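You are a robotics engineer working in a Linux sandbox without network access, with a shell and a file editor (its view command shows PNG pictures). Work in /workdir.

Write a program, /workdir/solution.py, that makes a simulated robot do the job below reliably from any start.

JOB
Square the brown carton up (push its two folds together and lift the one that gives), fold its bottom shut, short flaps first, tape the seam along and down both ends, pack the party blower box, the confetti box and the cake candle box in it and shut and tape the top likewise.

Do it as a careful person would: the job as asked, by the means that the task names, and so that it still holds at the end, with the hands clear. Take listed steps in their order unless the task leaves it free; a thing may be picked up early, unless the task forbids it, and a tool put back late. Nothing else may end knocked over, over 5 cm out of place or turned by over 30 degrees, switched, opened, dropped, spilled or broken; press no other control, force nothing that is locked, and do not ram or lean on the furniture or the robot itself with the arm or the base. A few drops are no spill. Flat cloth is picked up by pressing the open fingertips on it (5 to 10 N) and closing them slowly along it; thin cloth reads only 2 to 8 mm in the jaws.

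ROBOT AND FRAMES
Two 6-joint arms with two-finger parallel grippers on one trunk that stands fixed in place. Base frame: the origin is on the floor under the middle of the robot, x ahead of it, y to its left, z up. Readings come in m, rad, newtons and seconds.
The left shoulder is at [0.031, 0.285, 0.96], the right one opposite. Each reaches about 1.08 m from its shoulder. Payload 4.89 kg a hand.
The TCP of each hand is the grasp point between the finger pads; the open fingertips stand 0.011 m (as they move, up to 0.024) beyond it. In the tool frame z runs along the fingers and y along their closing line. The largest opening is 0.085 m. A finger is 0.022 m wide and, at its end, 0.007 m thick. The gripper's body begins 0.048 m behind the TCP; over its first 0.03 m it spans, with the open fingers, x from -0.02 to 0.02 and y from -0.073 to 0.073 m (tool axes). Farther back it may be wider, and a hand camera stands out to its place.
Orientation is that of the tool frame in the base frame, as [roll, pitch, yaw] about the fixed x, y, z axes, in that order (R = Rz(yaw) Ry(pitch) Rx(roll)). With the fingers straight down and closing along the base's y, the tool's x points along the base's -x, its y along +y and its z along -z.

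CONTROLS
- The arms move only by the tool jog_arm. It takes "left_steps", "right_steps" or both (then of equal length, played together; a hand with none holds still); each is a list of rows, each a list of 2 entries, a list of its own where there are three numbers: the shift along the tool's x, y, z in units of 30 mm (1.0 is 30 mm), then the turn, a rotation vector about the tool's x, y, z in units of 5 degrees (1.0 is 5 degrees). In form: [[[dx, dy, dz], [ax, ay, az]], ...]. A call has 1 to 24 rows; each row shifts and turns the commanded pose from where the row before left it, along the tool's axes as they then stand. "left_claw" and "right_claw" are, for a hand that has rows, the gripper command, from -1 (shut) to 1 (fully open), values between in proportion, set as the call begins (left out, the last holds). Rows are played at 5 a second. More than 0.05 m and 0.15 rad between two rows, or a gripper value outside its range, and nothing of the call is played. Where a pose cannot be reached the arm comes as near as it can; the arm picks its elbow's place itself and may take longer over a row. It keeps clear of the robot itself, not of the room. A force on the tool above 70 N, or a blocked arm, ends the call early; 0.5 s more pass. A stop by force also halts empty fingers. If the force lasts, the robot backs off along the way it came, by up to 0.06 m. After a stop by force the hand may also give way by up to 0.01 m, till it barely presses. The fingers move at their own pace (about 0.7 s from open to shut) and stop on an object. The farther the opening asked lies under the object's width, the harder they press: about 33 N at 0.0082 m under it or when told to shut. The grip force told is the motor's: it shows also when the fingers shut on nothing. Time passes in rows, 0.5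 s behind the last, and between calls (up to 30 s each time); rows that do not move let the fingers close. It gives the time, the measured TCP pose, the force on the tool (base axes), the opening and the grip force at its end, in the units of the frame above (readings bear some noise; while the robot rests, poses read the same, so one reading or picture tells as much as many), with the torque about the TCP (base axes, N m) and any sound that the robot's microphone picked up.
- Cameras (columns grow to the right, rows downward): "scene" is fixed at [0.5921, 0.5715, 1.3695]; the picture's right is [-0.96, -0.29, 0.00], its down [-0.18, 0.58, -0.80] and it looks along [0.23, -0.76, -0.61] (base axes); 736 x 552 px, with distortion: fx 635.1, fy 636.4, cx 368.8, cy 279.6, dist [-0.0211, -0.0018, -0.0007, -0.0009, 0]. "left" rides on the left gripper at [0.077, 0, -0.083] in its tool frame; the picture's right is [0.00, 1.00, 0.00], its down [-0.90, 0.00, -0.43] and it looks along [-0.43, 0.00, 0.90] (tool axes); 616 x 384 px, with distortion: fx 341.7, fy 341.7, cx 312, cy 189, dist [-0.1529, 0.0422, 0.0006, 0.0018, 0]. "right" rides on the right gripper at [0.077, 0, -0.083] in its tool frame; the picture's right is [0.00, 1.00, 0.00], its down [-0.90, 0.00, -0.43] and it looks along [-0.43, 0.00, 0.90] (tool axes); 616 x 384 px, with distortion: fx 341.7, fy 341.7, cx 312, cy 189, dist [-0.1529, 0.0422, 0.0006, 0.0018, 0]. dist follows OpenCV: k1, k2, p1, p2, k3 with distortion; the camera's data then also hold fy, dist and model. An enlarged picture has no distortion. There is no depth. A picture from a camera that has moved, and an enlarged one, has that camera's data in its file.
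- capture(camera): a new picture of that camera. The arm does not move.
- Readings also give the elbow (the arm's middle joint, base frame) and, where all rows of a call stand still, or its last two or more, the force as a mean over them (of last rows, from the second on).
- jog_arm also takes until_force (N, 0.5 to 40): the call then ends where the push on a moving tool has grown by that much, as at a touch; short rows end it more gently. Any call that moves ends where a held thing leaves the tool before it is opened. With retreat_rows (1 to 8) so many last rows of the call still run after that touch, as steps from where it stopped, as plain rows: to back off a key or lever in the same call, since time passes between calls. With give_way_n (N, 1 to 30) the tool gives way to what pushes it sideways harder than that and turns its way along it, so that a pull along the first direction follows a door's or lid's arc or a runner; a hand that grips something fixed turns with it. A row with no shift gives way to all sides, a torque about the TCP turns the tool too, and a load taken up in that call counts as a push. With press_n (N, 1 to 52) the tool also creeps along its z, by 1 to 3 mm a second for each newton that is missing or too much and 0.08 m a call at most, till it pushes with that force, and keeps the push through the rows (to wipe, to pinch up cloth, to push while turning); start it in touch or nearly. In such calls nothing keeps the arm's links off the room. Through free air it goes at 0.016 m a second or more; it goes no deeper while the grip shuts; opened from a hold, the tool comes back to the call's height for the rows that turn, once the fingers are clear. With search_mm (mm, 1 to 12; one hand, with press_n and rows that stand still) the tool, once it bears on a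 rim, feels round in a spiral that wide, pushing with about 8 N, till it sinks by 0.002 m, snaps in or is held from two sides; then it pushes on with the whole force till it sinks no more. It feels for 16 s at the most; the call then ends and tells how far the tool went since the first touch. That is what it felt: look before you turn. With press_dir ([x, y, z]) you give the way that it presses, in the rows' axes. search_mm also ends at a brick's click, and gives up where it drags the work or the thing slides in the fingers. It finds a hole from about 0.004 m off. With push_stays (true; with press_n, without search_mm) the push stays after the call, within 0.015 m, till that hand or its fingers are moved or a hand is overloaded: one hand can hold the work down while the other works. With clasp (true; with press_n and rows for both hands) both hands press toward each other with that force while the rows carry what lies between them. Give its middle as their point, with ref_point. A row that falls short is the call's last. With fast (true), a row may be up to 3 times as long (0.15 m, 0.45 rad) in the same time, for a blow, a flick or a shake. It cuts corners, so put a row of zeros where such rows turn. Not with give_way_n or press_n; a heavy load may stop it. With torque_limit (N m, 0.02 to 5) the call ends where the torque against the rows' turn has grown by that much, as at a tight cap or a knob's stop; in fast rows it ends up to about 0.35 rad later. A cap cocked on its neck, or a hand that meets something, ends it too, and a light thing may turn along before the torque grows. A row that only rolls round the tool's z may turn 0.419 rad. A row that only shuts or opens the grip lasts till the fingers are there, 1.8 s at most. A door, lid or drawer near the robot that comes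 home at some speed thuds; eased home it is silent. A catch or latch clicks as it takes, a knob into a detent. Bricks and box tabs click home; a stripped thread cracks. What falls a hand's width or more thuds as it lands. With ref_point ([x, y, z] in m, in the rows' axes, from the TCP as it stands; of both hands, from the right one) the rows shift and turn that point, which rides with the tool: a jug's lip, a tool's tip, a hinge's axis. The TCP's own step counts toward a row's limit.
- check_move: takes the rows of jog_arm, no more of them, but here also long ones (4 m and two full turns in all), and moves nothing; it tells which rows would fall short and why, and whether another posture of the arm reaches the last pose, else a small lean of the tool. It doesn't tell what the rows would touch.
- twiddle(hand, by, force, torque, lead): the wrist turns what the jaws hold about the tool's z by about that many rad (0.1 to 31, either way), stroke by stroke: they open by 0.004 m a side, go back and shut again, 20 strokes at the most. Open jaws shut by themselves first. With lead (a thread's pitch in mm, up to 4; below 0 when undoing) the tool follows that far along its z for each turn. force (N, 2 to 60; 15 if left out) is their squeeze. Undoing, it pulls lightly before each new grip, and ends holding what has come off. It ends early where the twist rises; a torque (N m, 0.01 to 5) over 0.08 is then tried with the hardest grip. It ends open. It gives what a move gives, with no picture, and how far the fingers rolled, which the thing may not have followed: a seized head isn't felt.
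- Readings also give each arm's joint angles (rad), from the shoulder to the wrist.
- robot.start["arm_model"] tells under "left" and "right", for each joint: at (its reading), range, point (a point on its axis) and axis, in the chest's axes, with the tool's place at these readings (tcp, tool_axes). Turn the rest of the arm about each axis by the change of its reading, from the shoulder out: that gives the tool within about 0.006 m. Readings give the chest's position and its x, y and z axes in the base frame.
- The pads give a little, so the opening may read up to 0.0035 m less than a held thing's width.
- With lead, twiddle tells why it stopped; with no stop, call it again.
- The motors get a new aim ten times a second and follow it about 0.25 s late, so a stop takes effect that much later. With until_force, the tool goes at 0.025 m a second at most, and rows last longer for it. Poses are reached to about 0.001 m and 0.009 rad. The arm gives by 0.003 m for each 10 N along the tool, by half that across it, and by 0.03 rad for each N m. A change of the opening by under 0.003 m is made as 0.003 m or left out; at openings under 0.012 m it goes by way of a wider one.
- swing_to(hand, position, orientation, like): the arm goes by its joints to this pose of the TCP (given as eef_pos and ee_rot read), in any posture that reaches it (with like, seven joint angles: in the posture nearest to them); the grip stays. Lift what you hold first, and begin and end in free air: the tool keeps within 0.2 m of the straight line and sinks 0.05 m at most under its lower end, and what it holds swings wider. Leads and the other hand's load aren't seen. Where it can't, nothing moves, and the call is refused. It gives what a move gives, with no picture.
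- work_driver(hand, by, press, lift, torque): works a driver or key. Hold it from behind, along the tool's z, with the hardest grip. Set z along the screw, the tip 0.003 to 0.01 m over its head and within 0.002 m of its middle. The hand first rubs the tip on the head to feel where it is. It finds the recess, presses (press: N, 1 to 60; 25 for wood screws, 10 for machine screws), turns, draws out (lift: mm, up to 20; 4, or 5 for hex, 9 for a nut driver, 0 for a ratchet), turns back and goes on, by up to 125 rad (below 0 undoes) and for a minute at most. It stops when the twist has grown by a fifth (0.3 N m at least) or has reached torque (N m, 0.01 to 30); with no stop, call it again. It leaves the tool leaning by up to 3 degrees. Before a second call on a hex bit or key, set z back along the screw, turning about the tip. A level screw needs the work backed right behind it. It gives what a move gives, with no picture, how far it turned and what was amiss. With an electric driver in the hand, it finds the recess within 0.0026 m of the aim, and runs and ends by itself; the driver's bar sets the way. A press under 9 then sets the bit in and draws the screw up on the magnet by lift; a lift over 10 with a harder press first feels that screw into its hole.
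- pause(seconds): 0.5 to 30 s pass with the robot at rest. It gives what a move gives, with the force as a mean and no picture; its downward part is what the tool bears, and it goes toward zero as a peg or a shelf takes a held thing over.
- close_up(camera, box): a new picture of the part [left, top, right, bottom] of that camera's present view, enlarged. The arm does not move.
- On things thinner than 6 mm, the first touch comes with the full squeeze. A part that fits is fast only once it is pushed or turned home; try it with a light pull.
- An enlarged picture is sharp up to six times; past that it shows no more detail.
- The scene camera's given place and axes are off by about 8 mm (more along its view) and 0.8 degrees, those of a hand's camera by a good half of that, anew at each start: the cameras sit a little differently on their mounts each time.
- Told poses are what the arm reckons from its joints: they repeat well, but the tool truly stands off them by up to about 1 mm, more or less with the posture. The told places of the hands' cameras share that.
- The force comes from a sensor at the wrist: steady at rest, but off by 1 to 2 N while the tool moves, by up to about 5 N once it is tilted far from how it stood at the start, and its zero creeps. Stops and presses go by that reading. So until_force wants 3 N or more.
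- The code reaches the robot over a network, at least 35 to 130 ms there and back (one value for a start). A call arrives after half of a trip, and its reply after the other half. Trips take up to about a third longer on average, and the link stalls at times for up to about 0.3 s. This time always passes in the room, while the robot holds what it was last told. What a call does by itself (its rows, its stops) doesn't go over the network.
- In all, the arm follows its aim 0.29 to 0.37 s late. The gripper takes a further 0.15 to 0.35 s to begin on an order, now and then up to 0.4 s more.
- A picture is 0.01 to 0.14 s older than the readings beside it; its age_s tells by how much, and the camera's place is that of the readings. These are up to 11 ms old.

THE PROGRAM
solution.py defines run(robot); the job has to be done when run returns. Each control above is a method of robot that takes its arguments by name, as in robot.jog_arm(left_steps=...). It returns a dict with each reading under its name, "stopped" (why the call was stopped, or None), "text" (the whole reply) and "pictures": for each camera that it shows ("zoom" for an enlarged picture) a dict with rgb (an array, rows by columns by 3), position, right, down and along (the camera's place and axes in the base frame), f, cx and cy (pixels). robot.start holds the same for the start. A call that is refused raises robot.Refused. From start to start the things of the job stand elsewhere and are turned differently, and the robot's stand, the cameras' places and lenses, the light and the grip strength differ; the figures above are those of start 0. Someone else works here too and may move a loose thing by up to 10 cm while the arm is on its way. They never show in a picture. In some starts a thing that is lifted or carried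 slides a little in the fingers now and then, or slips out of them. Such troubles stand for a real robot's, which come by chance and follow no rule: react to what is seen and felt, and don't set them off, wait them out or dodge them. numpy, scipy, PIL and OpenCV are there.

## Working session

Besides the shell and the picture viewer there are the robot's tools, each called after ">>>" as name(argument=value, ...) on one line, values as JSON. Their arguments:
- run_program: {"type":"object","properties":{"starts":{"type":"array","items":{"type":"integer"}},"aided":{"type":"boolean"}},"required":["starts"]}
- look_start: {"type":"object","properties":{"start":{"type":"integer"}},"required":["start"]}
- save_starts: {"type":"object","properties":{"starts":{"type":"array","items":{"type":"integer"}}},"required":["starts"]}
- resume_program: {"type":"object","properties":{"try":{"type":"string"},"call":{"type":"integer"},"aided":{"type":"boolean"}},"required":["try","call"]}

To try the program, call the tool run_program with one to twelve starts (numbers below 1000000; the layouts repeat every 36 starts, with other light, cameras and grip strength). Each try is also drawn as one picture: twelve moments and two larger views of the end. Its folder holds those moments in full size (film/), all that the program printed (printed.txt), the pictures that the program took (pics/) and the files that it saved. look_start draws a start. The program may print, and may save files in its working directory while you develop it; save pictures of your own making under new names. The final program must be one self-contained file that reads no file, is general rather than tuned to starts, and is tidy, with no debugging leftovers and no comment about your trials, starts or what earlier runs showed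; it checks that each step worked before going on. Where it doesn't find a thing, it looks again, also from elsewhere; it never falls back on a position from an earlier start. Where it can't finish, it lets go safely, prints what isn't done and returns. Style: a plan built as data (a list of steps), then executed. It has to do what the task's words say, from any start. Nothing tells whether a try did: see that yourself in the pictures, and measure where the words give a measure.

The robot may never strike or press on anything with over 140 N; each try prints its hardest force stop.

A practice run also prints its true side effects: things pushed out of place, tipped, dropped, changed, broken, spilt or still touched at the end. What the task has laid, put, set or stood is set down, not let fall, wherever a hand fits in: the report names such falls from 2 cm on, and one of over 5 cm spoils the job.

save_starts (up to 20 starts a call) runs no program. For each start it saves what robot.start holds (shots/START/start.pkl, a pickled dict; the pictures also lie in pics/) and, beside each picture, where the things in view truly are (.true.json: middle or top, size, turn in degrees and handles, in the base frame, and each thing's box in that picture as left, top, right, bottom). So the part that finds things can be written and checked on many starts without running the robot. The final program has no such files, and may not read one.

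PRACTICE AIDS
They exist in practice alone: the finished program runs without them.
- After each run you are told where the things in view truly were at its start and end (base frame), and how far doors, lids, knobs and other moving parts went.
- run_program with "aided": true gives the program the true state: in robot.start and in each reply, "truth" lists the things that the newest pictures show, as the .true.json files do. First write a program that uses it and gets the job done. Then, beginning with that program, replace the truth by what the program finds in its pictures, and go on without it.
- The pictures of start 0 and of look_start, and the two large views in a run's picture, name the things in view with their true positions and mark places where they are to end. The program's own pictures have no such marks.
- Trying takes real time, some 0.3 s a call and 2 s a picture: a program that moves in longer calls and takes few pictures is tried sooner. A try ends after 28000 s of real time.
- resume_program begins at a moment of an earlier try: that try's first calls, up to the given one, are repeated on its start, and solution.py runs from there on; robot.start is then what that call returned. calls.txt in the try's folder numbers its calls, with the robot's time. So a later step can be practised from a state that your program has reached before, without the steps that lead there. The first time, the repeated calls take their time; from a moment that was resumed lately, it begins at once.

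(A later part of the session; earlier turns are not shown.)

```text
truly, parts that move: brown carton back bottom flap turns from 90 (shut) to 0 (open) degrees: 0 at the start, -9.5 to 90.4 on the way, 90 at the end; brown carton right bottom flap turns from 90 (shut) to 0 (open) degrees: -0 at the start, -0 to 171.9 on the way, 89.7 at the end; brown carton back wall turns from 90 (shut) to 0 (open) degrees: 178 at the start, 45 to 178 on the way, 91.2 at the end; brown carton right wall turns from 90 (shut) to 0 (open) degrees: 2 at the start, 2 to 135 on the way, 88.8 at the end; brown carton front bottom flap turns from 90 (shut) to 0 (open) degrees: 0 at the start, -1.5 to 90.4 on the way, 90 at the end; brown carton left bottom flap turns from 90 (shut) to 0 (open) degrees: 0 at the start, 0 to 159.4 on the way, 89.7 at the end; brown carton back top flap turns from 90 (shut) to 0 (open) degrees: 0 at the start, -65 to 2.4 on the way, -31.1 at the end; brown carton right top flap turns from 90 (shut) to 0 (open) degrees: -0 at the start, -9.2 to 1.5 on the way, -5.8 at the end
Setback while trying to pack the party blower box: INJECTED drop of the party blower box at 0.48, [ 759. -202. 1135.].
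Setback while trying to pack the cake candle box: INJECTED drop of the cake candle box at 1.00, [ 777. -196.  972.].
Setback while trying to fold the top's short flaps: a move ended early: stopped in row 5 (left hand): the force on the tool passed its limit at 75 N (the readings are from after the stop); the commanded pose is now the measured one.
Setback while trying to fold the top's short flaps: the carton is not as it should be.
Setback while trying to fold the top's short flaps: the carton is not to be seen.
Setback while trying to fold the top's short flaps: the carton is not to be seen.
Setback while trying to fold the top's short flaps: the carton is not to be seen.
Setback while trying to fold the top's short flaps: the carton is not to be seen.
Setback while trying to fold the top's short flaps: the carton is not to be seen.
Setback while trying to fold the top's short flaps: the carton is not to be seen.
Setback while trying to fold the top's short flaps: the carton is not to be seen.
Not done: fold the top's short flaps; fold the top's long flaps; tape the top; put the tape gun back after the top; check the top's tape; take the hands away.

start 1086: the program ran to its end; ended at 717 s after 297 calls; force stops 0; side effects: none; picture: runs/067_start1086/film.png
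truly, at the start (base frame, m): brown carton middle [0.794, -0.175, 0.742], turned -90.0 degrees; party blower box middle [0.731, 0.145, 0.768], turned -155.0 degrees; brown carton inside top [0.749, -0.175, 0.818], turned -90.0 degrees; confetti box middle [0.774, 0.06, 0.767], turned -151.0 degrees; cake candle box middle [0.688, 0.229, 0.763], turned -155.0 degrees; brown carton back bottom flap middle [0.705, -0.325, 0.751], turned to 0.0 degrees (shut 90.0, open 0.0); brown carton back wall middle [0.794, -0.325, 0.751], turned to 178.0 degrees (shut 90.0, open 0.0); brown carton back top flap middle [0.883, -0.325, 0.751], turned to 0.0 degrees (shut 90.0, open 0.0); order board middle [0.731, 0.145, 0.745], turned -153.0 degrees; brown carton front bottom flap middle [0.705, -0.175, 0.742], turned to 0.0 degrees (shut 90.0, open 0.0); red tape gun middle [0.898, -0.547, 0.769], turned 14.0 degrees; brown carton left bottom flap middle [0.708, -0.14, 0.748], turned to 0.0 degrees (shut 90.0, open 0.0); brown carton left wall middle [0.793, -0.14, 0.748], turned to 2.0 degrees (shut 90.0, open 0.0); brown carton front top flap middle [0.882, -0.175, 0.742], turned to 0.0 degrees (shut 90.0, open 0.0); brown carton left top flap middle [0.878, -0.14, 0.748], turned to 0.0 degrees (shut 90.0, open 0.0)
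truly, at the end (base frame, m): brown carton middle [0.61, -0.256, 0.866], turned -45.0 degrees; party blower box middle [0.731, 0.145, 0.768], turned -155.0 degrees; brown carton inside top [0.664, -0.202, 0.911], turned -45.0 degrees; confetti box middle [0.774, 0.06, 0.767], turned -151.0 degrees; cake candle box middle [0.688, 0.229, 0.763], turned -155.0 degrees; brown carton front bottom flap middle [0.632, -0.235, 0.94], turned to 53.3 degrees (shut 90.0, open 0.0); brown carton right bottom flap middle [0.72, -0.255, 0.911], turned to 92.8 degrees (shut 90.0, open 0.0); brown carton left bottom flap middle [0.613, -0.153, 0.914], turned to 89.4 degrees (shut 90.0, open 0.0); brown carton right wall middle [0.746, -0.283, 0.866], turned to 87.4 degrees (shut 90.0, open 0.0); brown carton back bottom flap middle [0.702, -0.174, 0.94], turned to 53.3 degrees (shut 90.0, open 0.0); brown carton front top flap middle [0.611, -0.256, 0.778], turned to 0.9 degrees (shut 90.0, open 0.0)
truly, parts that move: brown carton back bottom flap turns from 90 (shut) to 0 (open) degrees: 0 at the start, -12.1 to 90.3 on the way, 53.3 at the end; brown carton back wall turns from 90 (shut) to 0 (open) degrees: 178 at the start, 45 to 178 on the way, 92.6 at the end; brown carton back top flap turns from 90 (shut) to 0 (open) degrees: 0 at the start, -0.4 to 2.3 on the way, 1.3 at the end; brown carton front bottom flap turns from 90 (shut) to 0 (open) degrees: 0 at the start, -1.5 to 90.3 on the way, 53.3 at the end; brown carton left bottom flap turns from 90 (shut) to 0 (open) degrees: 0 at the start, 0 to 158.3 on the way, 89.4 at the end; brown carton left wall turns from 90 (shut) to 0 (open) degrees: 2 at the start, 2 to 135 on the way, 87.4 at the end; brown carton front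 top flap turns from 90 (shut) to 0 (open) degrees: 0 at the start, 0 to 2.2 on the way, 0.9 at the end; brown carton left top flap turns from 90 (shut) to 0 (open) degrees: 0 at the start, -0.7 to 0 on the way, -0.7 at the end
Setback while trying to tape the bottom: the tape gun has slipped out of the fingers.
Setback while trying to tape the bottom: the tape gun is not where it should be.
Setback while trying to tape the bottom: the tape gun is not where it should be.
Setback while trying to tape the bottom: the tape gun is not where it should be.
Setback while trying to tape the bottom: the tape gun is not where it should be.
Setback while trying to tape the bottom: the tape gun is not where it should be.
Setback while trying to tape the bottom: the tape gun is not where it should be.
Setback while trying to tape the bottom: the tape gun is not where it should be.
Setback while trying to tape the bottom: the tape gun is not where it should be.
Not done: tape the bottom; put the tape gun back after the bottom; check the bottom's tape; tip the carton on its side; stand it on its bottom; spread the long flaps; pack the party blower box; pack the confetti box; pack the cake candle box; fold the top's short flaps; fold the top's long flaps; tape the top; put the tape gun back after the top; check the top's tape; take the hands away.

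start 1087: the program ran to its end; ended at 1343 s after 542 calls; force stops 0; side effects: parcel blowers was dropped, not set down; party blower box was let fall 22 cm into its place; picture: runs/067_start1087/film.png
truly, at the start (base frame, m): brown carton middle [0.78, -0.235, 0.742], turned -90.0 degrees; party blower box middle [0.721, 0.067, 0.768], turned -157.0 degrees; brown carton inside top [0.735, -0.235, 0.818], turned -90.0 degrees; confetti box middle [0.76, -0.02, 0.767], turned -154.0 degrees; cake candle box middle [0.682, 0.154, 0.763], turned -157.0 degrees; order board middle [0.721, 0.067, 0.745], turned -156.0 degrees; brown carton back bottom flap middle [0.691, -0.385, 0.751], turned to 0.0 degrees (shut 90.0, open 0.0); brown carton back wall middle [0.78, -0.385, 0.751], turned to 178.0 degrees (shut 90.0, open 0.0); brown carton front bottom flap middle [0.691, -0.235, 0.742], turned to 0.0 degrees (shut 90.0, open 0.0); brown carton left bottom flap middle [0.695, -0.2, 0.748], turned to 0.0 degrees (shut 90.0, open 0.0); brown carton back top flap middle [0.869, -0.385, 0.751], turned to 0.0 degrees (shut 90.0, open 0.0); red tape gun middle [0.791, -0.63, 0.769], turned 0.0 degrees; brown carton left wall middle [0.78, -0.2, 0.748], turned to 2.0 degrees (shut 90.0, open 0.0)
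truly, at the end (base frame, m): brown carton middle [0.751, -0.189, 0.792], turned -41.0 degrees; party blower box middle [0.705, -0.256, 0.761], turned -131.0 degrees; brown carton inside top [0.701, -0.248, 0.748], turned -41.0 degrees; confetti box middle [0.76, -0.02, 0.767], turned -153.0 degrees; cake candle box middle [0.682, 0.154, 0.763], turned -157.0 degrees; brown carton back top flap middle [0.64, -0.323, 0.876], turned to -31.8 degrees (shut 90.0, open 0.0); brown carton back wall middle [0.653, -0.308, 0.792], turned to 91.3 degrees (shut 90.0, open 0.0); brown carton left top flap middle [0.616, -0.176, 0.877], turned to -0.9 degrees (shut 90.0, open 0.0); brown carton right top flap middle [0.787, -0.321, 0.877], turned to 0.7 degrees (shut 90.0, open 0.0)
truly, parts that move: brown carton back bottom flap turns from 90 (shut) to 0 (open) degrees: 0 at the start, -9.3 to 90.4 on the way, 90.2 at the end; brown carton back wall turns from 90 (shut) to 0 (open) degrees: 178 at the start, 45 to 178 on the way, 91.3 at the end; brown carton front bottom flap turns from 90 (shut) to 0 (open) degrees: 0 at the start, -1.5 to 90.4 on the way, 90.2 at the end; brown carton left bottom flap turns from 90 (shut) to 0 (open) degrees: 0 at the start, 0 to 159 on the way, 89.9 at the end; brown carton back top flap turns from 90 (shut) to 0 (open) degrees: 0 at the start, -65.5 to 2.8 on the way, -31.8 at the end; brown carton left wall turns from 90 (shut) to 0 (open) degrees: 2 at the start, 2 to 135 on the way, 88.7 at the end; brown carton left top flap turns from 90 (shut) to 0 (open) degrees: 0 at the start, -1 to 0 on the way, -0.9 at the end; brown carton front top flap turns from 90 (shut) to 0 (open) degrees: 0 at the start, -65 to 2.6 on the way, -31.4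 at the end
Setback while trying to pack the party blower box: INJECTED drop of the party blower box at 0.98, [ 713. -248. 1022.].
Setback while trying to pack the party blower box: the party blower box was not between the fingers, which read 0.031 m.
Setback while trying to pack the party blower box: the party blower box has slipped out of the fingers.
Setback while trying to pack the party blower box: the party blower box was not between the fingers, which read 0.032 m.
Setback while trying to pack the party blower box: the party blower box was not between the fingers, which read 0.030 m.
Setback while trying to pack the party blower box: the party blower box was not between the fingers, which read 0.048 m.
Setback while trying to pack the party blower box: the party blower box was not between the fingers, which read 0.047 m.
Setback while trying to pack the party blower box: the party blower box was not between the fingers, which read 0.046 m.
Setback while trying to pack the party blower box: the party blower box was not between the fingers, which read 0.046 m.
Not done: pack the party blower box; pack the confetti box; pack the cake candle box; fold the top's short flaps; fold the top's long flaps; tape the top; put the tape gun back after the top; check the top's tape; take the hands away.

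start 1088: the program ran to its end; ended at 1199 s after 498 calls; force stops 0; side effects: parcel blowers was dropped, not set down; parcel candles was dropped, not set down; party blower box was let fall 26 cm into its place; cake candle box was let fall 13 cm into its place; picture: runs/067_start1088/film.png
truly, at the start (base frame, m): party blower box middle [0.85, 0.1, 0.768], turned -31.0 degrees; brown carton inside top [0.856, -0.196, 0.818], turned -118.0 degrees; confetti box middle [0.897, 0.183, 0.767], turned -27.0 degrees; cake candle box middle [0.804, 0.017, 0.763], turned -31.0 degrees; brown carton right bottom flap middle [0.734, -0.341, 0.744], turned to -0.0 degrees (shut 90.0, open 0.0); brown carton back bottom flap middle [0.747, -0.308, 0.751], turned to 0.0 degrees (shut 90.0, open 0.0); brown carton right wall middle [0.809, -0.381, 0.744], turned to 2.0 degrees (shut 90.0, open 0.0); brown carton back wall middle [0.826, -0.35, 0.751], turned to 178.0 degrees (shut 90.0, open 0.0); brown carton right top flap middle [0.884, -0.42, 0.744], turned to -0.0 degrees (shut 90.0, open 0.0); order board middle [0.85, 0.1, 0.745], turned -29.0 degrees; brown carton back top flap middle [0.904, -0.391, 0.751], turned to 0.0 degrees (shut 90.0, open 0.0); brown carton front bottom flap middle [0.817, -0.176, 0.742], turned to 0.0 degrees (shut 90.0, open 0.0); brown carton left bottom flap middle [0.836, -0.146, 0.748], turned to 0.0 degrees (shut 90.0, open 0.0); brown carton left wall middle [0.912, -0.186, 0.748], turned to 2.0 degrees (shut 90.0, open 0.0)
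truly, at the end (base frame, m): brown carton middle [0.826, -0.164, 0.792], turned -38.0 degrees
truly, parts that move: brown carton right bottom flap turns from 90 (shut) to 0 (open) degrees: -0 at the start, -0 to 172 on the way, 89.7 at the end; brown carton back bottom flap turns from 90 (shut) to 0 (open) degrees: 0 at the start, -9.3 to 90.5 on the way, 90 at the end; brown carton right wall turns from 90 (shut) to 0 (open) degrees: 2 at the start, 2 to 135 on the way, 88.6 at the end; brown carton back wall turns from 90 (shut) to 0 (open) degrees: 178 at the start, 45 to 178 on the way, 91.4 at the end; brown carton right top flap turns from 90 (shut) to 0 (open) degrees: -0 at the start, -0 to 165.2 on the way, 90 at the end; brown carton back top flap turns from 90 (shut) to 0 (open) degrees: 0 at the start, -65.1 to 90.4 on the way, 90.3 at the end; brown carton front bottom flap turns from 90 (shut) to 0 (open) degrees: 0 at the start, 0 to 90.4 on the way, 90 at the end; brown carton left bottom flap turns from 90 (shut) to 0 (open) degrees: 0 at the start, 0 to 160.5 on the way, 89.7 at the end
Setback while trying to pack the party blower box: INJECTED drop of the party blower box at 0.92, [ 758. -258. 1061.].
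Setback while trying to pack the cake candle box: INJECTED drop of the cake candle box at 1.00, [ 788. -217.  973.].
The carton is packed and taped.

start 1089: the program ran to its end; ended at 2893 s after 1201 calls; force stops 0; side effects: parcel blowers was dropped, not set down; party blower box was let fall 26 cm into its place; picture: runs/067_start1089/film.png
truly, at the start (base frame, m): brown carton middle [0.78, -0.185, 0.742], turned -90.0 degrees; party blower box middle [0.714, 0.096, 0.768], turned -5.0 degrees; brown carton inside top [0.735, -0.185, 0.818], turned -90.0 degrees; confetti box middle [0.719, 0.191, 0.767], turned -1.0 degrees; cake candle box middle [0.709, 0.001, 0.763], turned -5.0 degrees; brown carton right bottom flap middle [0.695, -0.37, 0.744], turned to -0.0 degrees (shut 90.0, open 0.0); brown carton back bottom flap middle [0.691, -0.335, 0.751], turned to 0.0 degrees (shut 90.0, open 0.0); order board middle [0.714, 0.096, 0.745], turned -3.0 degrees; brown carton right wall middle [0.78, -0.37, 0.744], turned to 2.0 degrees (shut 90.0, open 0.0); brown carton back wall middle [0.78, -0.335, 0.751], turned to 178.0 degrees (shut 90.0, open 0.0); red tape gun middle [0.791, -0.58, 0.769], turned 0.0 degrees; brown carton right top flap middle [0.865, -0.37, 0.744], turned to -0.0 degrees (shut 90.0, open 0.0); brown carton back top flap middle [0.869, -0.335, 0.751], turned to 0.0 degrees (shut 90.0, open 0.0); brown carton front bottom flap middle [0.691, -0.185, 0.742], turned to 0.0 degrees (shut 90.0, open 0.0); brown carton left bottom flap middle [0.695, -0.15, 0.748], turned to 0.0 degrees (shut 90.0, open 0.0); brown carton left wall middle [0.78, -0.15, 0.748], turned to 2.0 degrees (shut 90.0, open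 0.0)
truly, at the end (base frame, m): brown carton middle [0.668, -0.333, 0.792], turned -29.0 degrees; party blower box middle [0.644, -0.398, 0.772], turned -27.0 degrees; brown carton inside top [0.632, -0.4, 0.748], turned -29.0 degrees; confetti box middle [0.719, 0.191, 0.767], turned -1.0 degrees; cake candle box middle [0.709, 0.001, 0.763], turned -5.0 degrees; brown carton back top flap middle [0.591, -0.488, 0.876], turned to -31.5 degrees (shut 90.0, open 0.0); brown carton left top flap middle [0.536, -0.348, 0.877], turned to -0.9 degrees (shut 90.0, open 0.0); brown carton back wall middle [0.601, -0.471, 0.792], turned to 92.6 degrees (shut 90.0, open 0.0); brown carton right top flap middle [0.733, -0.455, 0.877], turned to 0.7 degrees (shut 90.0, open 0.0); brown carton front top flap middle [0.678, -0.315, 0.876], turned to -31.1 degrees (shut 90.0, open 0.0); brown carton left wall middle [0.536, -0.348, 0.792], turned to 87.4 degrees (shut 90.0, open 0.0); brown carton back bottom flap middle [0.619, -0.437, 0.742], turned to 90.0 degrees (shut 90.0, open 0.0); brown carton left bottom flap middle [0.571, -0.365, 0.745], turned to 89.7 degrees (shut 90.0, open 0.0); brown carton right wall middle [0.733, -0.455, 0.792], turned to 87.4 degrees (shut 90.0, open 0.0); brown carton front bottom flap middle [0.65, -0.366, 0.742], turned to 90.0 degrees (shut 90.0, open 0.0); brown carton right bottom flap middle [0.699, -0.438, 0.745], turned to 89.7 degrees (shut 90.0, open 0.0)
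truly, parts that move: brown carton right bottom flap turns from 90 (shut) to 0 (open) degrees: -0 at the start, -0 to 171.9 on the way, 89.7 at the end; brown carton back bottom flap turns from 90 (shut) to 0 (open) degrees: 0 at the start, -9.7 to 90.4 on the way, 90 at the end; brown carton right wall turns from 90 (shut) to 0 (open) degrees: 2 at the start, 2 to 134 on the way, 87.4 at the end; brown carton back wall turns from 90 (shut) to 0 (open) degrees: 178 at the start, 46 to 178 on the way, 92.6 at the end; brown carton right top flap turns from 90 (shut) to 0 (open) degrees: -0 at the start, -0 to 0.8 on the way, 0.7 at the end; brown carton back top flap turns from 90 (shut) to 0 (open) degrees: 0 at the start, -65.3 to 3.7 on the way, -31.5 at the end; brown carton front bottom flap turns from 90 (shut) to 0 (open) degrees: 0 at the start, -1.5 to 90.4 on the way, 90 at the end; brown carton left bottom flap turns from 90 (shut) to 0 (open) degrees: 0 at the start, 0 to 161.5 on the way, 89.7 at the end
Setback while trying to pack the party blower box: INJECTED drop of the party blower box at 0.50, [ 744. -141. 1054.].
Setback while trying to pack the party blower box: the party blower box does not come to lie in the carton.
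Setback while trying to pack the party blower box: the party blower box is not to be seen.
Setback while trying to pack the party blower box: the party blower box is not to be seen.
Setback while trying to pack the party blower box: the party blower box is not to be seen.
Setback while trying to pack the party blower box: the party blower box is not to be seen.
Setback while trying to pack the party blower box: the party blower box is not to be seen.
Setback while trying to pack the party blower box: the party blower box is not to be seen.
Setback while trying to pack the party blower box: the party blower box is not to be seen.
Not done: pack the party blower box; pack the confetti box; pack the cake candle box; fold the top's short flaps; fold the top's long flaps; tape the top; put the tape gun back after the top; check the top's tape; take the hands away.

start 1090: the program ran to its end; ended at 2203 s after 977 calls; force stops 0; side effects: parcel candles was dropped, not set down; cake candle box was let fall 32 cm into its place; picture: runs/067_start1090/film.png
truly, at the start (base frame, m): brown carton middle [0.776, -0.15, 0.742], turned -88.0 degrees; party blower box middle [0.797, 0.16, 0.768], turned 42.0 degrees; brown carton inside top [0.731, -0.152, 0.818], turned -88.0 degrees; confetti box middle [0.732, 0.229, 0.767], turned 46.0 degrees; cake candle box middle [0.862, 0.091, 0.763], turned 42.0 degrees; brown carton back bottom flap middle [0.692, -0.303, 0.751], turned to 0.0 degrees (shut 90.0, open 0.0); brown carton right bottom flap middle [0.697, -0.338, 0.744], turned to -0.0 degrees (shut 90.0, open 0.0); brown carton front bottom flap middle [0.687, -0.153, 0.742], turned to 0.0 degrees (shut 90.0, open 0.0); brown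 carton back wall middle [0.781, -0.3, 0.751], turned to 178.0 degrees (shut 90.0, open 0.0); brown carton right wall middle [0.782, -0.335, 0.744], turned to 2.0 degrees (shut 90.0, open 0.0); brown carton left bottom flap middle [0.69, -0.118, 0.748], turned to 0.0 degrees (shut 90.0, open 0.0); order board middle [0.797, 0.16, 0.745], turned 43.0 degrees; brown carton left wall middle [0.775, -0.115, 0.748], turned to 2.0 degrees (shut 90.0, open 0.0)
truly, at the end (base frame, m): brown carton middle [0.738, -0.144, 0.792], turned -41.0 degrees; party blower box middle [0.69, -0.2, 0.761], turned -128.0 degrees; confetti box middle [0.691, -0.19, 0.795], turned -129.0 degrees; cake candle box middle [0.726, -0.232, 0.759], turned -128.0 degrees; brown carton back top flap middle [0.629, -0.28, 0.876], turned to -31.8 degrees (shut 90.0, open 0.0); brown carton back wall middle [0.642, -0.264, 0.792], turned to 92.6 degrees (shut 90.0, open 0.0); brown carton right top flap middle [0.775, -0.277, 0.877], turned to 0.8 degrees (shut 90.0, open 0.0)
truly, parts that move: brown carton back bottom flap turns from 90 (shut) to 0 (open) degrees: 0 at the start, -9.4 to 90.4 on the way, 90 at the end; brown carton right bottom flap turns from 90 (shut) to 0 (open) degrees: -0 at the start, -0 to 172 on the way, 89.7 at the end; brown carton front bottom flap turns from 90 (shut) to 0 (open) degrees: 0 at the start, 0 to 90.3 on the way, 90 at the end; brown carton back wall turns from 90 (shut) to 0 (open) degrees: 178 at the start, 45 to 178 on the way, 92.6 at the end; brown carton right wall turns from 90 (shut) to 0 (open) degrees: 2 at the start, 2 to 135 on the way, 87.4 at the end; brown carton left bottom flap turns from 90 (shut) to 0 (open) degrees: 0 at the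 start, 0 to 159.6 on the way, 89.7 at the end; brown carton left wall turns from 90 (shut) to 0 (open) degrees: 2 at the start, 2 to 135 on the way, 87.4 at the end; brown carton left top flap turns from 90 (shut) to 0 (open) degrees: 0 at the start, -1 to 0 on the way, -0.9 at the end
Setback while trying to pack the confetti box: INJECTED drop of the confetti box at 0.35, [761.  75. 947.].
Setback while trying to pack the cake candle box: INJECTED drop of the cake candle box at 0.89, [ 679. -243. 1121.].
Setback while trying to pack the cake candle box: no hand gets at the cake candle box.
Setback while trying to pack the cake candle box: no hand gets at the cake candle box.
Setback while trying to pack the cake candle box: no hand gets at the cake candle box.
Setback while trying to pack the cake candle box: no hand gets at the cake candle box.
Setback while trying to pack the cake candle box: no hand gets at the cake candle box.
Setback while trying to pack the cake candle box: no hand gets at the cake candle box.
Setback while trying to pack the cake candle box: no hand gets at the cake candle box.
Setback while trying to pack the cake candle box: no hand gets at the cake candle box.
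Not done: pack the cake candle box; fold the top's short flaps; fold the top's long flaps; tape the top; put the tape gun back after the top; check the top's tape; take the hands away.

start 1091: the program ran to its end; ended at 1255 s after 529 calls; force stops 0; side effects: parcel blowers was dropped, not set down; parcel candles was dropped, not set down; party blower box was let fall 31 cm into its place; cake candle box was let fall 23 cm into its place; picture: runs/067_start1091/film.png
truly, at the start (base frame, m): brown carton middle [0.745, -0.194, 0.742], turned -102.0 degrees; party blower box middle [0.78, 0.062, 0.768], turned 74.0 degrees; brown carton inside top [0.701, -0.185, 0.818], turned -102.0 degrees; confetti box middle [0.688, 0.085, 0.767], turned 78.0 degrees; cake candle box middle [0.872, 0.038, 0.763], turned 74.0 degrees; brown carton back bottom flap middle [0.627, -0.323, 0.751], turned to 0.0 degrees (shut 90.0, open 0.0); brown carton back wall middle [0.714, -0.341, 0.751], turned to 178.0 degrees (shut 90.0, open 0.0); order board middle [0.78, 0.062, 0.745], turned 76.0 degrees; brown carton back top flap middle [0.801, -0.359, 0.751], turned to 0.0 degrees (shut 90.0, open 0.0); brown carton front bottom flap middle [0.658, -0.176, 0.742], turned to 0.0 degrees (shut 90.0, open 0.0); brown carton left bottom flap middle [0.669, -0.143, 0.748], turned to 0.0 degrees (shut 90.0, open 0.0); red tape gun middle [0.788, -0.601, 0.769], turned -18.0 degrees; brown carton left wall middle [0.752, -0.16, 0.748], turned to 2.0 degrees (shut 90.0, open 0.0)
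truly, at the end (base frame, m): brown carton middle [0.744, -0.143, 0.792], turned -36.0 degrees; brown carton back top flap middle [0.679, -0.239, 0.843], turned to 90.2 degrees (shut 90.0, open 0.0); brown carton back wall middle [0.657, -0.27, 0.792], turned to 92.1 degrees (shut 90.0, open 0.0)
truly, parts that move: brown carton back bottom flap turns from 90 (shut) to 0 (open) degrees: 0 at the start, -9.1 to 90.5 on the way, 90 at the end; brown carton back wall turns from 90 (shut) to 0 (open) degrees: 178 at the start, 45 to 178 on the way, 92.1 at the end; brown carton back top flap turns from 90 (shut) to 0 (open) degrees: 0 at the start, -65.3 to 90.3 on the way, 90.2 at the end; brown carton front bottom flap turns from 90 (shut) to 0 (open) degrees: 0 at the start, 0 to 90.4 on the way, 90 at the end; brown carton left bottom flap turns from 90 (shut) to 0 (open) degrees: 0 at the start, 0 to 171.3 on the way, 89.7 at the end; brown carton left wall turns from 90 (shut) to 0 (open) degrees: 2 at the start, 2 to 135 on the way, 87.9 at the end; brown carton left top flap turns from 90 (shut) to 0 (open) degrees: 0 at the start, -1 to 162.6 on the way, 90 at the end; brown carton front top flap turns from 90 (shut) to 0 (open) degrees: 0 at the start, -64.9 to 90.3 on the way, 90.3 at the end
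Setback while trying to pack the party blower box: INJECTED drop of the party blower box at 0.81, [ 697. -222. 1100.].
Setback while trying to pack the confetti box: the confetti box has slipped out of the fingers.
Setback while trying to pack the cake candle box: INJECTED drop of the cake candle box at 0.78, [ 713. -215. 1095.].
The carton is packed and taped.
```

```bash
cd /workdir; cp -r src dev/src_067 2>/dev/null; for s in 1081 1086; do echo "=== $s"; grep -n -A60 -m1 "slipped" runs/067_start$s/log.txt | cut -c1-200 | head -64; done
```

```text
=== 1081
167:Setback while trying to put the tape gun back after the bottom: the tape gun has slipped out of the fingers.
168-    ~ 167 back_off:398 l [0.3 0.3 0.3] [ 0. -0.  0.] 0.0000  
169-    ~ 168 back_off:398 r [-0.7 -0.1  2. ] [ 1. -1.  0.] 0.0000  
170-    ~ 169 travel:388 r [-0.7  0.1  0.7] [-1.  0.  0.] 0.0000  
171-    ~ 170 travel:388 r [-0.6  0.   0.6] [-0. -1. -0.] 0.0000  
172-    ~ 171 travel:388 l [0.1 0.5 0.1] [ 1. -0.  0.] 0.0852  
173-    ~ 173 travel:388 l [0.5 0.8 0.1] [ 0. -1.  0.] 0.0852  
174-    ~ 175 travel:388 l [ 0.2  0.4 -0.5] [0. 0. 0.] 0.0852  
175-    ~ 176 travel:388 l [-0.2  0.6 -1.3] [ 1. -0.  0.] 0.0852  
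176-    ~ 178 travel:388 l [-0.1  0.2 -0.3] [-0. -0.  0.] 0.0852  
177-    ~ 179 travel:388 r [-0.2  0.1  0.7] [-0. -0. -0.] 0.0852  
178-    ~ 181 travel:388 r [-0.5 -0.2  0.3] [-0. -1. -0.] 0.0852  
179-    ~ 183 travel:388 r [-0.2  0.6  0.8] [1. 1. 0.] 0.0852  
180-    ~ 185 travel:388 r [-0.2 -0.3  0.3] [-0.  0.  0.] 0.0852  
181-    ~ 186 travel:388 r [-0.5 -0.9  0.6] [-0.  2.  0.] 0.0852  
182-  carton (0.6927 -0.2196) h53.1 c87 f88 90 92 87  shares 0.85 0.85 moved [-5. -5.] err [-1. -1.  0. -0. -2. -0.  2. -6.]
183-   low match confetti box 0.00
184-  survey edge 0.580 gun [ -0.  101.5   0.   -0.2] tilt 176 up -1.0 party [-1.4 -1.3  0.5  0. ]  confe [-3.9 -3.6  0.   4.1]  cake  [-0.2 -3.6  0.   2.5] 
185-# put the tape gun back after the bottom t=446 call 187
186-    ~ 188 travel:388 r [-0.3  0.7  0.1] [ 0. -1.  0.] 0.0852  
187-  gun [ -1.4 102.5   0.    0.5] tilt 176 up -1.0 match 0.78
188-    ~ 190 travel:388 r [-0.5  0.4  1.5] [-0.  0. -0.] 0.0604  
189-    ~ 191 grip_gun:1426 r [-0.1  0.2  1. ] [-0. -0. -0.] 0.0604  
190-    ~ 192 approach:293 r [-0.1  0.3  1.4] [-0. -0. -0.] 0.0604  
191-    ~ 193 grip:300 r [-0.6 -0.6  1.9] [-1. -0.  1.] 0.0220  
192-   take the tape gun 0.022 31.9 [ 0.1 -0.8  1.9]
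193-    ~ 194 fetch_gun:1488 r [ 0.   0.6 -3.1] [-0. -4.  0.] 0.0220  
194-    ~ 195 travel:388 r [ 0.   1.6 -1.6] [-4.  1.  4.] 0.0220  
195-   !! call 196 stopped in row 7 (right hand): the arm was blocked (forearm on something outside); the commanded pose is now the measured one |
196-    ~ 196 put_down:1434 r [-0.   1.4 -1.1] [-5.  1.  4.] 0.0220 stopped in row 7 (right hand): the a 
197-Setback while trying to put the tape gun back after the bottom: a move ended early: stopped in row 7 (right hand): the arm was blocked (forearm on something outside); the commanded pose is now the
198-    ~ 197 back_off:398 l [-0.4 -0.3 -0.6] [-1.  0.  0.] 0.0852  
199-    ~ 198 back_off:398 r [-0.3  1.2 -1.2] [-5.  1.  4.] 0.0220  
200-    ~ 199 travel:388 r [ 0.3  1.5 -2.1] [-4.  1.  4.] 0.0220  
201-   !! call 200 stopped in row 9 (right hand): the arm was blocked (forearm on something outside); the commanded pose is now the measured one |
202-    ~ 200 put_down:1434 r [-0.1  2.  -1.9] [-4.  2.  4.] 0.0220 stopped in row 9 (right hand): the a 
203-While letting go: a move ended early: stopped in row 9 (right hand): the arm was blocked (forearm on something outside); the commanded pose is now the measured one.
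204-    ~ 201 back_off:398 l [-0.5  0.1  0.2] [-1. -0. -0.] 0.0852  
205-    ~ 202 back_off:398 r [-0.2  1.6 -2.1] [-4.  1.  4.] 0.0220  
206-    ~ 203 travel:388 r [-0.   1.9 -2.3] [-3.  2.  4.] 0.0220  
207-   !! call 204 stopped in row 9 (right hand): the arm was blocked (forearm on something outside); the commanded pose is now the measured one |
208-    ~ 204 put_down:1434 r [ 0.3  1.3 -2.4] [-3.  1.  4.] 0.0220 stopped in row 9 (right hand): the a 
209-While letting go: a move ended early: stopped in row 9 (right hand): the arm was blocked (forearm on something outside); the commanded pose is now the measured one.
210-    ~ 205 back_off:398 l [ 0.1  0.4 -0.3] [ 0. -0.  0.] 0.0852  
211-    ~ 206 back_off:398 r [ 0.   1.3 -2.6] [-3.  1.  4.] 0.0220  
212-    ~ 207 travel:388 r [ 0.3  1.4 -1.9] [-4.  1.  4.] 0.0220  
213-   !! call 208 stopped in row 9 (right hand): the arm was blocked (forearm on something outside); the commanded pose is now the measured one |
214-    ~ 208 put_down:1434 r [-0.2  0.9 -1.7] [-4.  0.  4.] 0.0220 stopped in row 9 (right hand): the a 
215-While letting go: a move ended early: stopped in row 9 (right hand): the arm was blocked (forearm on something outside); the commanded pose is now the measured one.
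216-Not done: put the tape gun back after the bottom; check the bottom's tape; tip the carton on its side; stand it on its bottom; spread the long flaps; pack the party blower box; pack the confetti b
=== 1086
131:Setback while trying to tape the bottom: the tape gun has slipped out of the fingers.
132-    ~ 134 back_off:398 l [ 1.4 -1.1  0. ] [2. 1. 0.] 0.0505  
133-    ~ 135 back_off:398 r [ 1.  -0.7 -0.7] [-1. -0. -0.] 0.0000  
134-    ~ 136 travel:388 l [-0.7  0.1  0.1] [-1. -1. -0.] 0.0505  
135-    ~ 137 travel:388 r [ 0.9  0.2 -0.2] [1. 0. 0.] 0.0000  
136-    ~ 138 travel:388 l [-0.5  0.3 -0.5] [-0. -1. -0.] 0.0853  
137-    ~ 140 travel:388 l [ 0.3 -0.3  0.2] [-0.  0. -0.] 0.0853  
138-    ~ 142 travel:388 l [0.3 0.5 0. ] [ 1.  0. -0.] 0.0853  
139-    ~ 143 travel:388 l [-0.2  0.7  0.2] [ 1. -1. -0.] 0.0853  
140-    ~ 145 travel:388 l [-0.6  0.1 -0.5] [-1. -1. -0.] 0.0853  
141-    ~ 146 travel:388 r [0.2 0.8 0.7] [ 1. -1.  0.] 0.0853  
142-    ~ 148 travel:388 r [ 0.  -0.2  0.3] [-0.  0.  0.] 0.0853  
143-    ~ 150 travel:388 r [1.3 0.7 0.1] [0. 2. 0.] 0.0853  
144-    ~ 152 travel:388 r [0.4 0.1 0.5] [ 0. -0.  0.] 0.0853  
145-    ~ 153 travel:388 r [-0.2  0.2  0.4] [-0. -0.  0.] 0.0853  
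146-  carton (0.6661 -0.2049) h45.1 c87 f53 84 53 111  shares 0.72 0.79 moved [-8. 18.] err [-1. -0.  0. -0. -0. -6. -0. 18.]
147-   low match gun 0.00
148-   low match confetti box 0.00
149-  survey edge 0.578 gun [-41.3  49.4 116.3  -0.5] tilt 90 up 0.0 party [-1.6  0.1  0.5 -0.5]  confe [-0.7 -1.   0.  -0.8]  cake  [-1.9 -3.   0.   0.2] 
150-# tape the bottom t=370 call 154
151-   low match gun 0.00
152-Setback while trying to tape the bottom: the tape gun is not where it should be.
153-    ~ 155 back_off:398 l [-0.3  0.3  0. ] [-0. -1. -0.] 0.0853  
154-    ~ 156 back_off:398 r [0.  0.3 0.3] [-0. -0.  0.] 0.0853  
155-    ~ 157 travel:388 r [0.6 0.4 0.9] [1. 0. 0.] 0.0853  
156-    ~ 158 travel:388 l [-0.6 -0.1 -0.6] [-1. -1. -0.] 0.0853  
157-    ~ 160 travel:388 l [-0.8  0.  -0.8] [-2. -0.  0.] 0.0853  
158-    ~ 162 travel:388 l [-0.3  1.  -0.2] [ 1. -0. -1.] 0.0853  
159-    ~ 163 travel:388 l [-0.1  0.  -0.5] [ 0. -1. -1.] 0.0853  
160-    ~ 165 travel:388 l [ 0.1 -0.   0.1] [-0. -0. -0.] 0.0853  
161-    ~ 166 travel:388 r [0.7 0.3 0.5] [1. 0. 0.] 0.0853  
162-    ~ 168 travel:388 r [ 0.3 -0.  -0.3] [0. 0. 0.] 0.0853  
163-    ~ 170 travel:388 r [0.9 0.4 0.3] [-0.  1.  0.] 0.0853  
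164-    ~ 172 travel:388 r [-0.1  0.4  0.4] [-0. -1.  0.] 0.0853  
165-    ~ 173 travel:388 r [-0.1  0.1 -0.2] [-0. -0.  0.] 0.0853  
166-  carton (0.6662 -0.2048) h45.1 c87 f53 87 53 92  shares 0.83 moved [0. 0.] err [-1. -0.  0.  0. -0. -2. -0. -1.]
167-   low match gun 0.00
168-   low match confetti box 0.00
169-  survey edge 0.578 gun [-40.6  47.4 116.3  -1.2] tilt 90 up 0.0 party [-1.9  0.9  0.5  0.2]  confe [-1.  -0.8  0.  -1.4]  cake  [-2.  -1.9  0.   1. ] 
170-# tape the bottom t=417 call 174
171-   low match gun 0.00
172-Setback while trying to tape the bottom: the tape gun is not where it should be.
173-    ~ 175 back_off:398 l [-1.1 -0.7 -0.7] [-2. -1. -0.] 0.0853  
174-    ~ 176 back_off:398 r [-0.2 -0.1  0.2] [-0.  0.  0.] 0.0853  
175-    ~ 177 travel:388 r [0.1 0.3 0.1] [ 1. -0.  0.] 0.0853  
176-    ~ 178 travel:388 l [-0.5  0.4 -0.9] [-0. -1. -0.] 0.0853  
177-    ~ 180 travel:388 l [ 0.1 -0.4 -0.1] [-0.  0. -0.] 0.0853  
178-    ~ 182 travel:388 l [-0.1  0.4 -0.2] [ 1. -0. -0.] 0.0853  
179-    ~ 183 travel:388 l [-0.5  0.2  0.2] [ 1. -1. -0.] 0.0853  
180-    ~ 185 travel:388 l [-0.8 -0.5  0.1] [-2. -1. -0.] 0.0853  
181-    ~ 186 travel:388 r [-0.2  0.4  0.5] [ 0. -1.  0.] 0.0853  
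182-    ~ 188 travel:388 r [0.1 0.4 0.6] [ 1. -0.  0.] 0.0853  
183-    ~ 190 travel:388 r [0.8 0.8 0.3] [1. 2. 0.] 0.0853  
184-    ~ 192 travel:388 r [-0.4  0.1  0.2] [-1. -0.  0.] 0.0853  
185-    ~ 193 travel:388 r [-0.4  0.   0.4] [-1.  0.  0.] 0.0853  
186-  carton (0.6661 -0.2047) h45.1 c87 f53 90 53 91  shares 0.83 moved [0. 0.] err [-1.  0.  0. -0. -0.  1. -0. -1.]
187-   low match gun 0.00
188-   low match confetti box 0.00
189-  survey edge 0.578 gun [-39.5  50.7 116.3   1. ] tilt 90 up 0.0 party [-2.1  0.2  0.5  0.2]  confe [-0.9 -0.7  0.   0.4]  cake  [-1.8 -2.1  0.  -0.1] 
190-# tape the bottom t=463 call 194
191-   low match gun 0.00
```

```bash
cd /workdir && for s in 1080 1082 1084; do echo "=== $s"; grep -n -B9 -A12 -m1 "met something" runs/067_start$s/log.txt | cut -c1-200; done
```

```text
=== 1080
326-    ~ 334 travel:388 r [ 0.6 -0.4  0.5] [-1.  1.  0.] 0.0850  
327-    ~ 335 travel:388 r [ 0.8 -0.1  0.1] [-1.  1.  0.] 0.0850  
328-    ~ 337 travel:388 r [ 0.5 -0.4  0.6] [-0.  1.  0.] 0.0850  
329-  carton (0.7319 -0.1999) h49.8 c93 f-32 -2 -27 2  shares 0.69 moved [ 1. -0.] err [-0. -2.  0.  0. -0. -1.  5.  2.]
330-# pack the party blower box t=806 call 338
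331-    ~ 339 travel:388 r [ 0.1 -0.9  1. ] [ 1. -1.  0.] 0.0803  
332-  box right party blower box [-0.7 -0.5  0.5  0.1]  match 0.95
333-    ~ 341 pick_box:1689 r [ 0.2 -0.7  0.8] [ 0. -1.  0.] 0.0803  
334-    ~ 342 approach:293 r [ 0.8 -0.5  2.7] [-1. -1. -0.] 0.0807 stopped in row 3 (right hand): the f 
335:Setback while trying to pack the party blower box: a hand has met something on its way in.
336-    ~ 343 back_off:398 l [ 0.1 -0.9  0.1] [-1.  1.  0.] 0.0000  
337-    ~ 344 back_off:398 r [ 0.7 -0.6  0. ] [-0. -1.  0.] 0.0803  
338-    ~ 345 travel:388 r [ 0.6 -0.5  0.6] [-0.  1.  0.] 0.0803  
339-    ~ 346 travel:388 r [ 0.7 -0.5  0.2] [0. 1. 0.] 0.0803  
340-    ~ 347 travel:388 l [-0.7 -0.7  0.1] [-2.  0.  0.] 0.0850  
341-    ~ 349 travel:388 l [-0.3 -0.7  1.1] [-0.  1.  0.] 0.0850  
342-    ~ 351 travel:388 l [-0.1 -0.8  0.2] [-1. -1. -0.] 0.0850  
343-    ~ 352 travel:388 l [-0.5 -0.6  0.1] [-0. -1. -0.] 0.0850  
344-    ~ 354 travel:388 l [-0.3 -0.8  0.1] [-1.  0. -0.] 0.0850  
345-    ~ 355 travel:388 r [ 0.3 -0.   0. ] [0. 0. 0.] 0.0850  
346-    ~ 357 travel:388 r [ 0.3 -0.5  0.3] [-1.  1.  0.] 0.0850  
347-    ~ 359 travel:388 r [0.1 0.1 0.3] [-0.  1.  0.] 0.0850  
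=== 1082
284-    ~ 291 travel:388 r [0.2 1.1 0.1] [ 1.  2. -0.] 0.0853  
285-    ~ 293 travel:388 r [-0.5 -0.6  0.2] [-1. -1.  0.] 0.0853  
286-  carton (0.7324 -0.2002) h49.4 c92 f-31 -2 -28 2  shares 0.76 moved [ 1. -0.] err [-0. -2.  0.  0.  0. -1.  3.  1.]
287-# pack the cake candle box t=730 call 294
288-    ~ 295 travel:388 r [ 0.3 -0.1  0.1] [0. 0. 0.] 0.0853  
289-    ~ 296 travel:388 l [ 0.1  0.8 -0.1] [ 1. -1.  0.] 0.0800  
290-  box left cake candle box [-1.   3.4  0.  -0.5]  match 0.99
291-    ~ 298 pick_box:1689 l [-0.1  0.4 -0.2] [ 0. -1. -0.] 0.0800  
292-    ~ 299 approach:293 l [ 0.8 -0.1  0.2] [ 1.  0. -0.] 0.0800 stopped in row 3 (left hand): the fo 
293:Setback while trying to pack the cake candle box: a hand has met something on its way in.
294-    ~ 300 back_off:398 l [ 0.2  0.7 -0.7] [ 1. -1. -0.] 0.0800  
295-    ~ 301 back_off:398 r [-0.2 -0.1  0.4] [-0. -0.  0.] 0.0853  
296-    ~ 302 travel:388 l [0.6 0.  0.1] [1. 0. 0.] 0.0800  
297-    ~ 303 travel:388 l [ 0.2  0.3 -0.9] [ 1. -0.  0.] 0.0853  
298-    ~ 305 travel:388 l [ 0.8 -0.1 -0.1] [ 1. -1. -0.] 0.0853  
299-    ~ 307 travel:388 l [0.4 0.3 0.6] [ 0.  1. -0.] 0.0853  
300-    ~ 308 travel:388 l [0.2 0.4 0.4] [ 0.  1. -0.] 0.0853  
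301-    ~ 310 travel:388 l [ 0.2  0.3 -0.1] [ 0. -0.  0.] 0.0853  
302-    ~ 311 travel:388 r [-0.  -0.1  0.6] [-0.  0.  0.] 0.0853  
303-    ~ 313 travel:388 r [-0.   0.4  0.1] [ 1. -0.  0.] 0.0853  
304-    ~ 315 travel:388 r [-0.4  1.  -0.5] [ 2. -0.  0.] 0.0853  
305-    ~ 317 travel:388 r [ 0.1 -0.9  0.2] [-0.  1.  0.] 0.0853  
=== 1084
225-    ~ 226 travel:388 r [-0.2  1.2 -0.4] [1. 1. 0.] 0.0851  
226-    ~ 228 travel:388 r [0.  0.3 0. ] [ 0. -0.  0.] 0.0851  
227-  carton (0.7027 -0.2012) h49.6 c92 f-31 -2 -30 1  shares 0.79 moved [ 1. -1.] err [-0. -1.  0.  0.  1. -1.  2.  1.]
228-# pack the party blower box t=578 call 229
229-    ~ 230 travel:388 r [0.  0.6 0.3] [ 1. -0.  0.] 0.0851  
230-    ~ 231 travel:388 l [-0.4  0.2  0.2] [-0. -0. -0.] 0.0809  
231-  box left party blower box [-3.9 -1.9  0.5 -0.2]  match 0.96
232-    ~ 233 pick_box:1689 l [ 0.1 -0.3  0.1] [-0.  1. -0.] 0.0809  
233-    ~ 234 approach:293 l [0.4 0.1 1.7] [ 1. -0. -0.] 0.0809 stopped in row 3 (left hand): the fo 
234:Setback while trying to pack the party blower box: a hand has met something on its way in.
235-    ~ 235 back_off:398 l [-0.4 -0.3 -0.3] [-1.  0.  0.] 0.0809  
236-    ~ 236 back_off:398 r [-0.1  0.2  0.7] [ 0. -0. -0.] 0.0851  
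237-    ~ 237 travel:388 l [-0.1  0.2 -0.6] [-0. -0. -0.] 0.0809  
238-    ~ 238 travel:388 l [-0.2 -0.6 -0.6] [-1.  1. -0.] 0.0851  
239-    ~ 240 travel:388 l [-1.   0.1  0.9] [-2.  1. -0.] 0.0851  
240-    ~ 242 travel:388 l [ 0.3 -0.1 -0.7] [-0.  0.  0.] 0.0851  
241-    ~ 243 travel:388 l [-0.   0.5 -0.2] [ 1. -0. -0.] 0.0851  
242-    ~ 245 travel:388 l [ 0.1 -0.2 -0.4] [-0.  0. -0.] 0.0851  
243-    ~ 246 travel:388 r [-0.1  0.8  0.7] [ 1. -1. -0.] 0.0851  
244-    ~ 248 travel:388 r [-0.3  0.5  0. ] [ 1. -1.  0.] 0.0851  
245-    ~ 250 travel:388 r [0.6 0.7 0.1] [0. 1. 0.] 0.0851  
246-    ~ 252 travel:388 r [0.2 0.3 0.2] [ 0. -0. -0.] 0.0851  
```

```bash
cd /workdir && grep -h -c "met something" runs/06[0-4]_*/log.txt | sort | uniq -c; grep -E "^(339|341|342|343)\b" runs/067_start1080/calls.txt | cut -c1-600; grep -E "^(298|299|300)\b" runs/067_start1082/calls.txt | cut -c1-600; head -3 runs/067_start1082/calls.txt | cut -c1-300; ls runs/067_start1082 | head -30
```

```text
     18 0
      2 1
      1 4
      1 5
      3 8
339 811.4 s jog_arm
341 812.8 s jog_arm
342 815.6 s jog_arm
343 816.5 s jog_arm
298 738.3 s jog_arm
299 741.1 s jog_arm
300 742.2 s jog_arm
1 3.5 s jog_arm
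2 5.7 s jog_arm
3 5.8 s capture
calls.txt
film
film.png
log.txt
look01.pkl
look02.pkl
look03.pkl
look04.pkl
look05.pkl
look06.pkl
look07.pkl
look08.pkl
look09.pkl
look10.pkl
look11.pkl
look12.pkl
look13.pkl
look14.pkl
look15.pkl
look16.pkl
look17.pkl
look18.pkl
look19.pkl
look20.pkl
look21.pkl
look22.pkl
look23.pkl
look24.pkl
look25.pkl
look26.pkl
```

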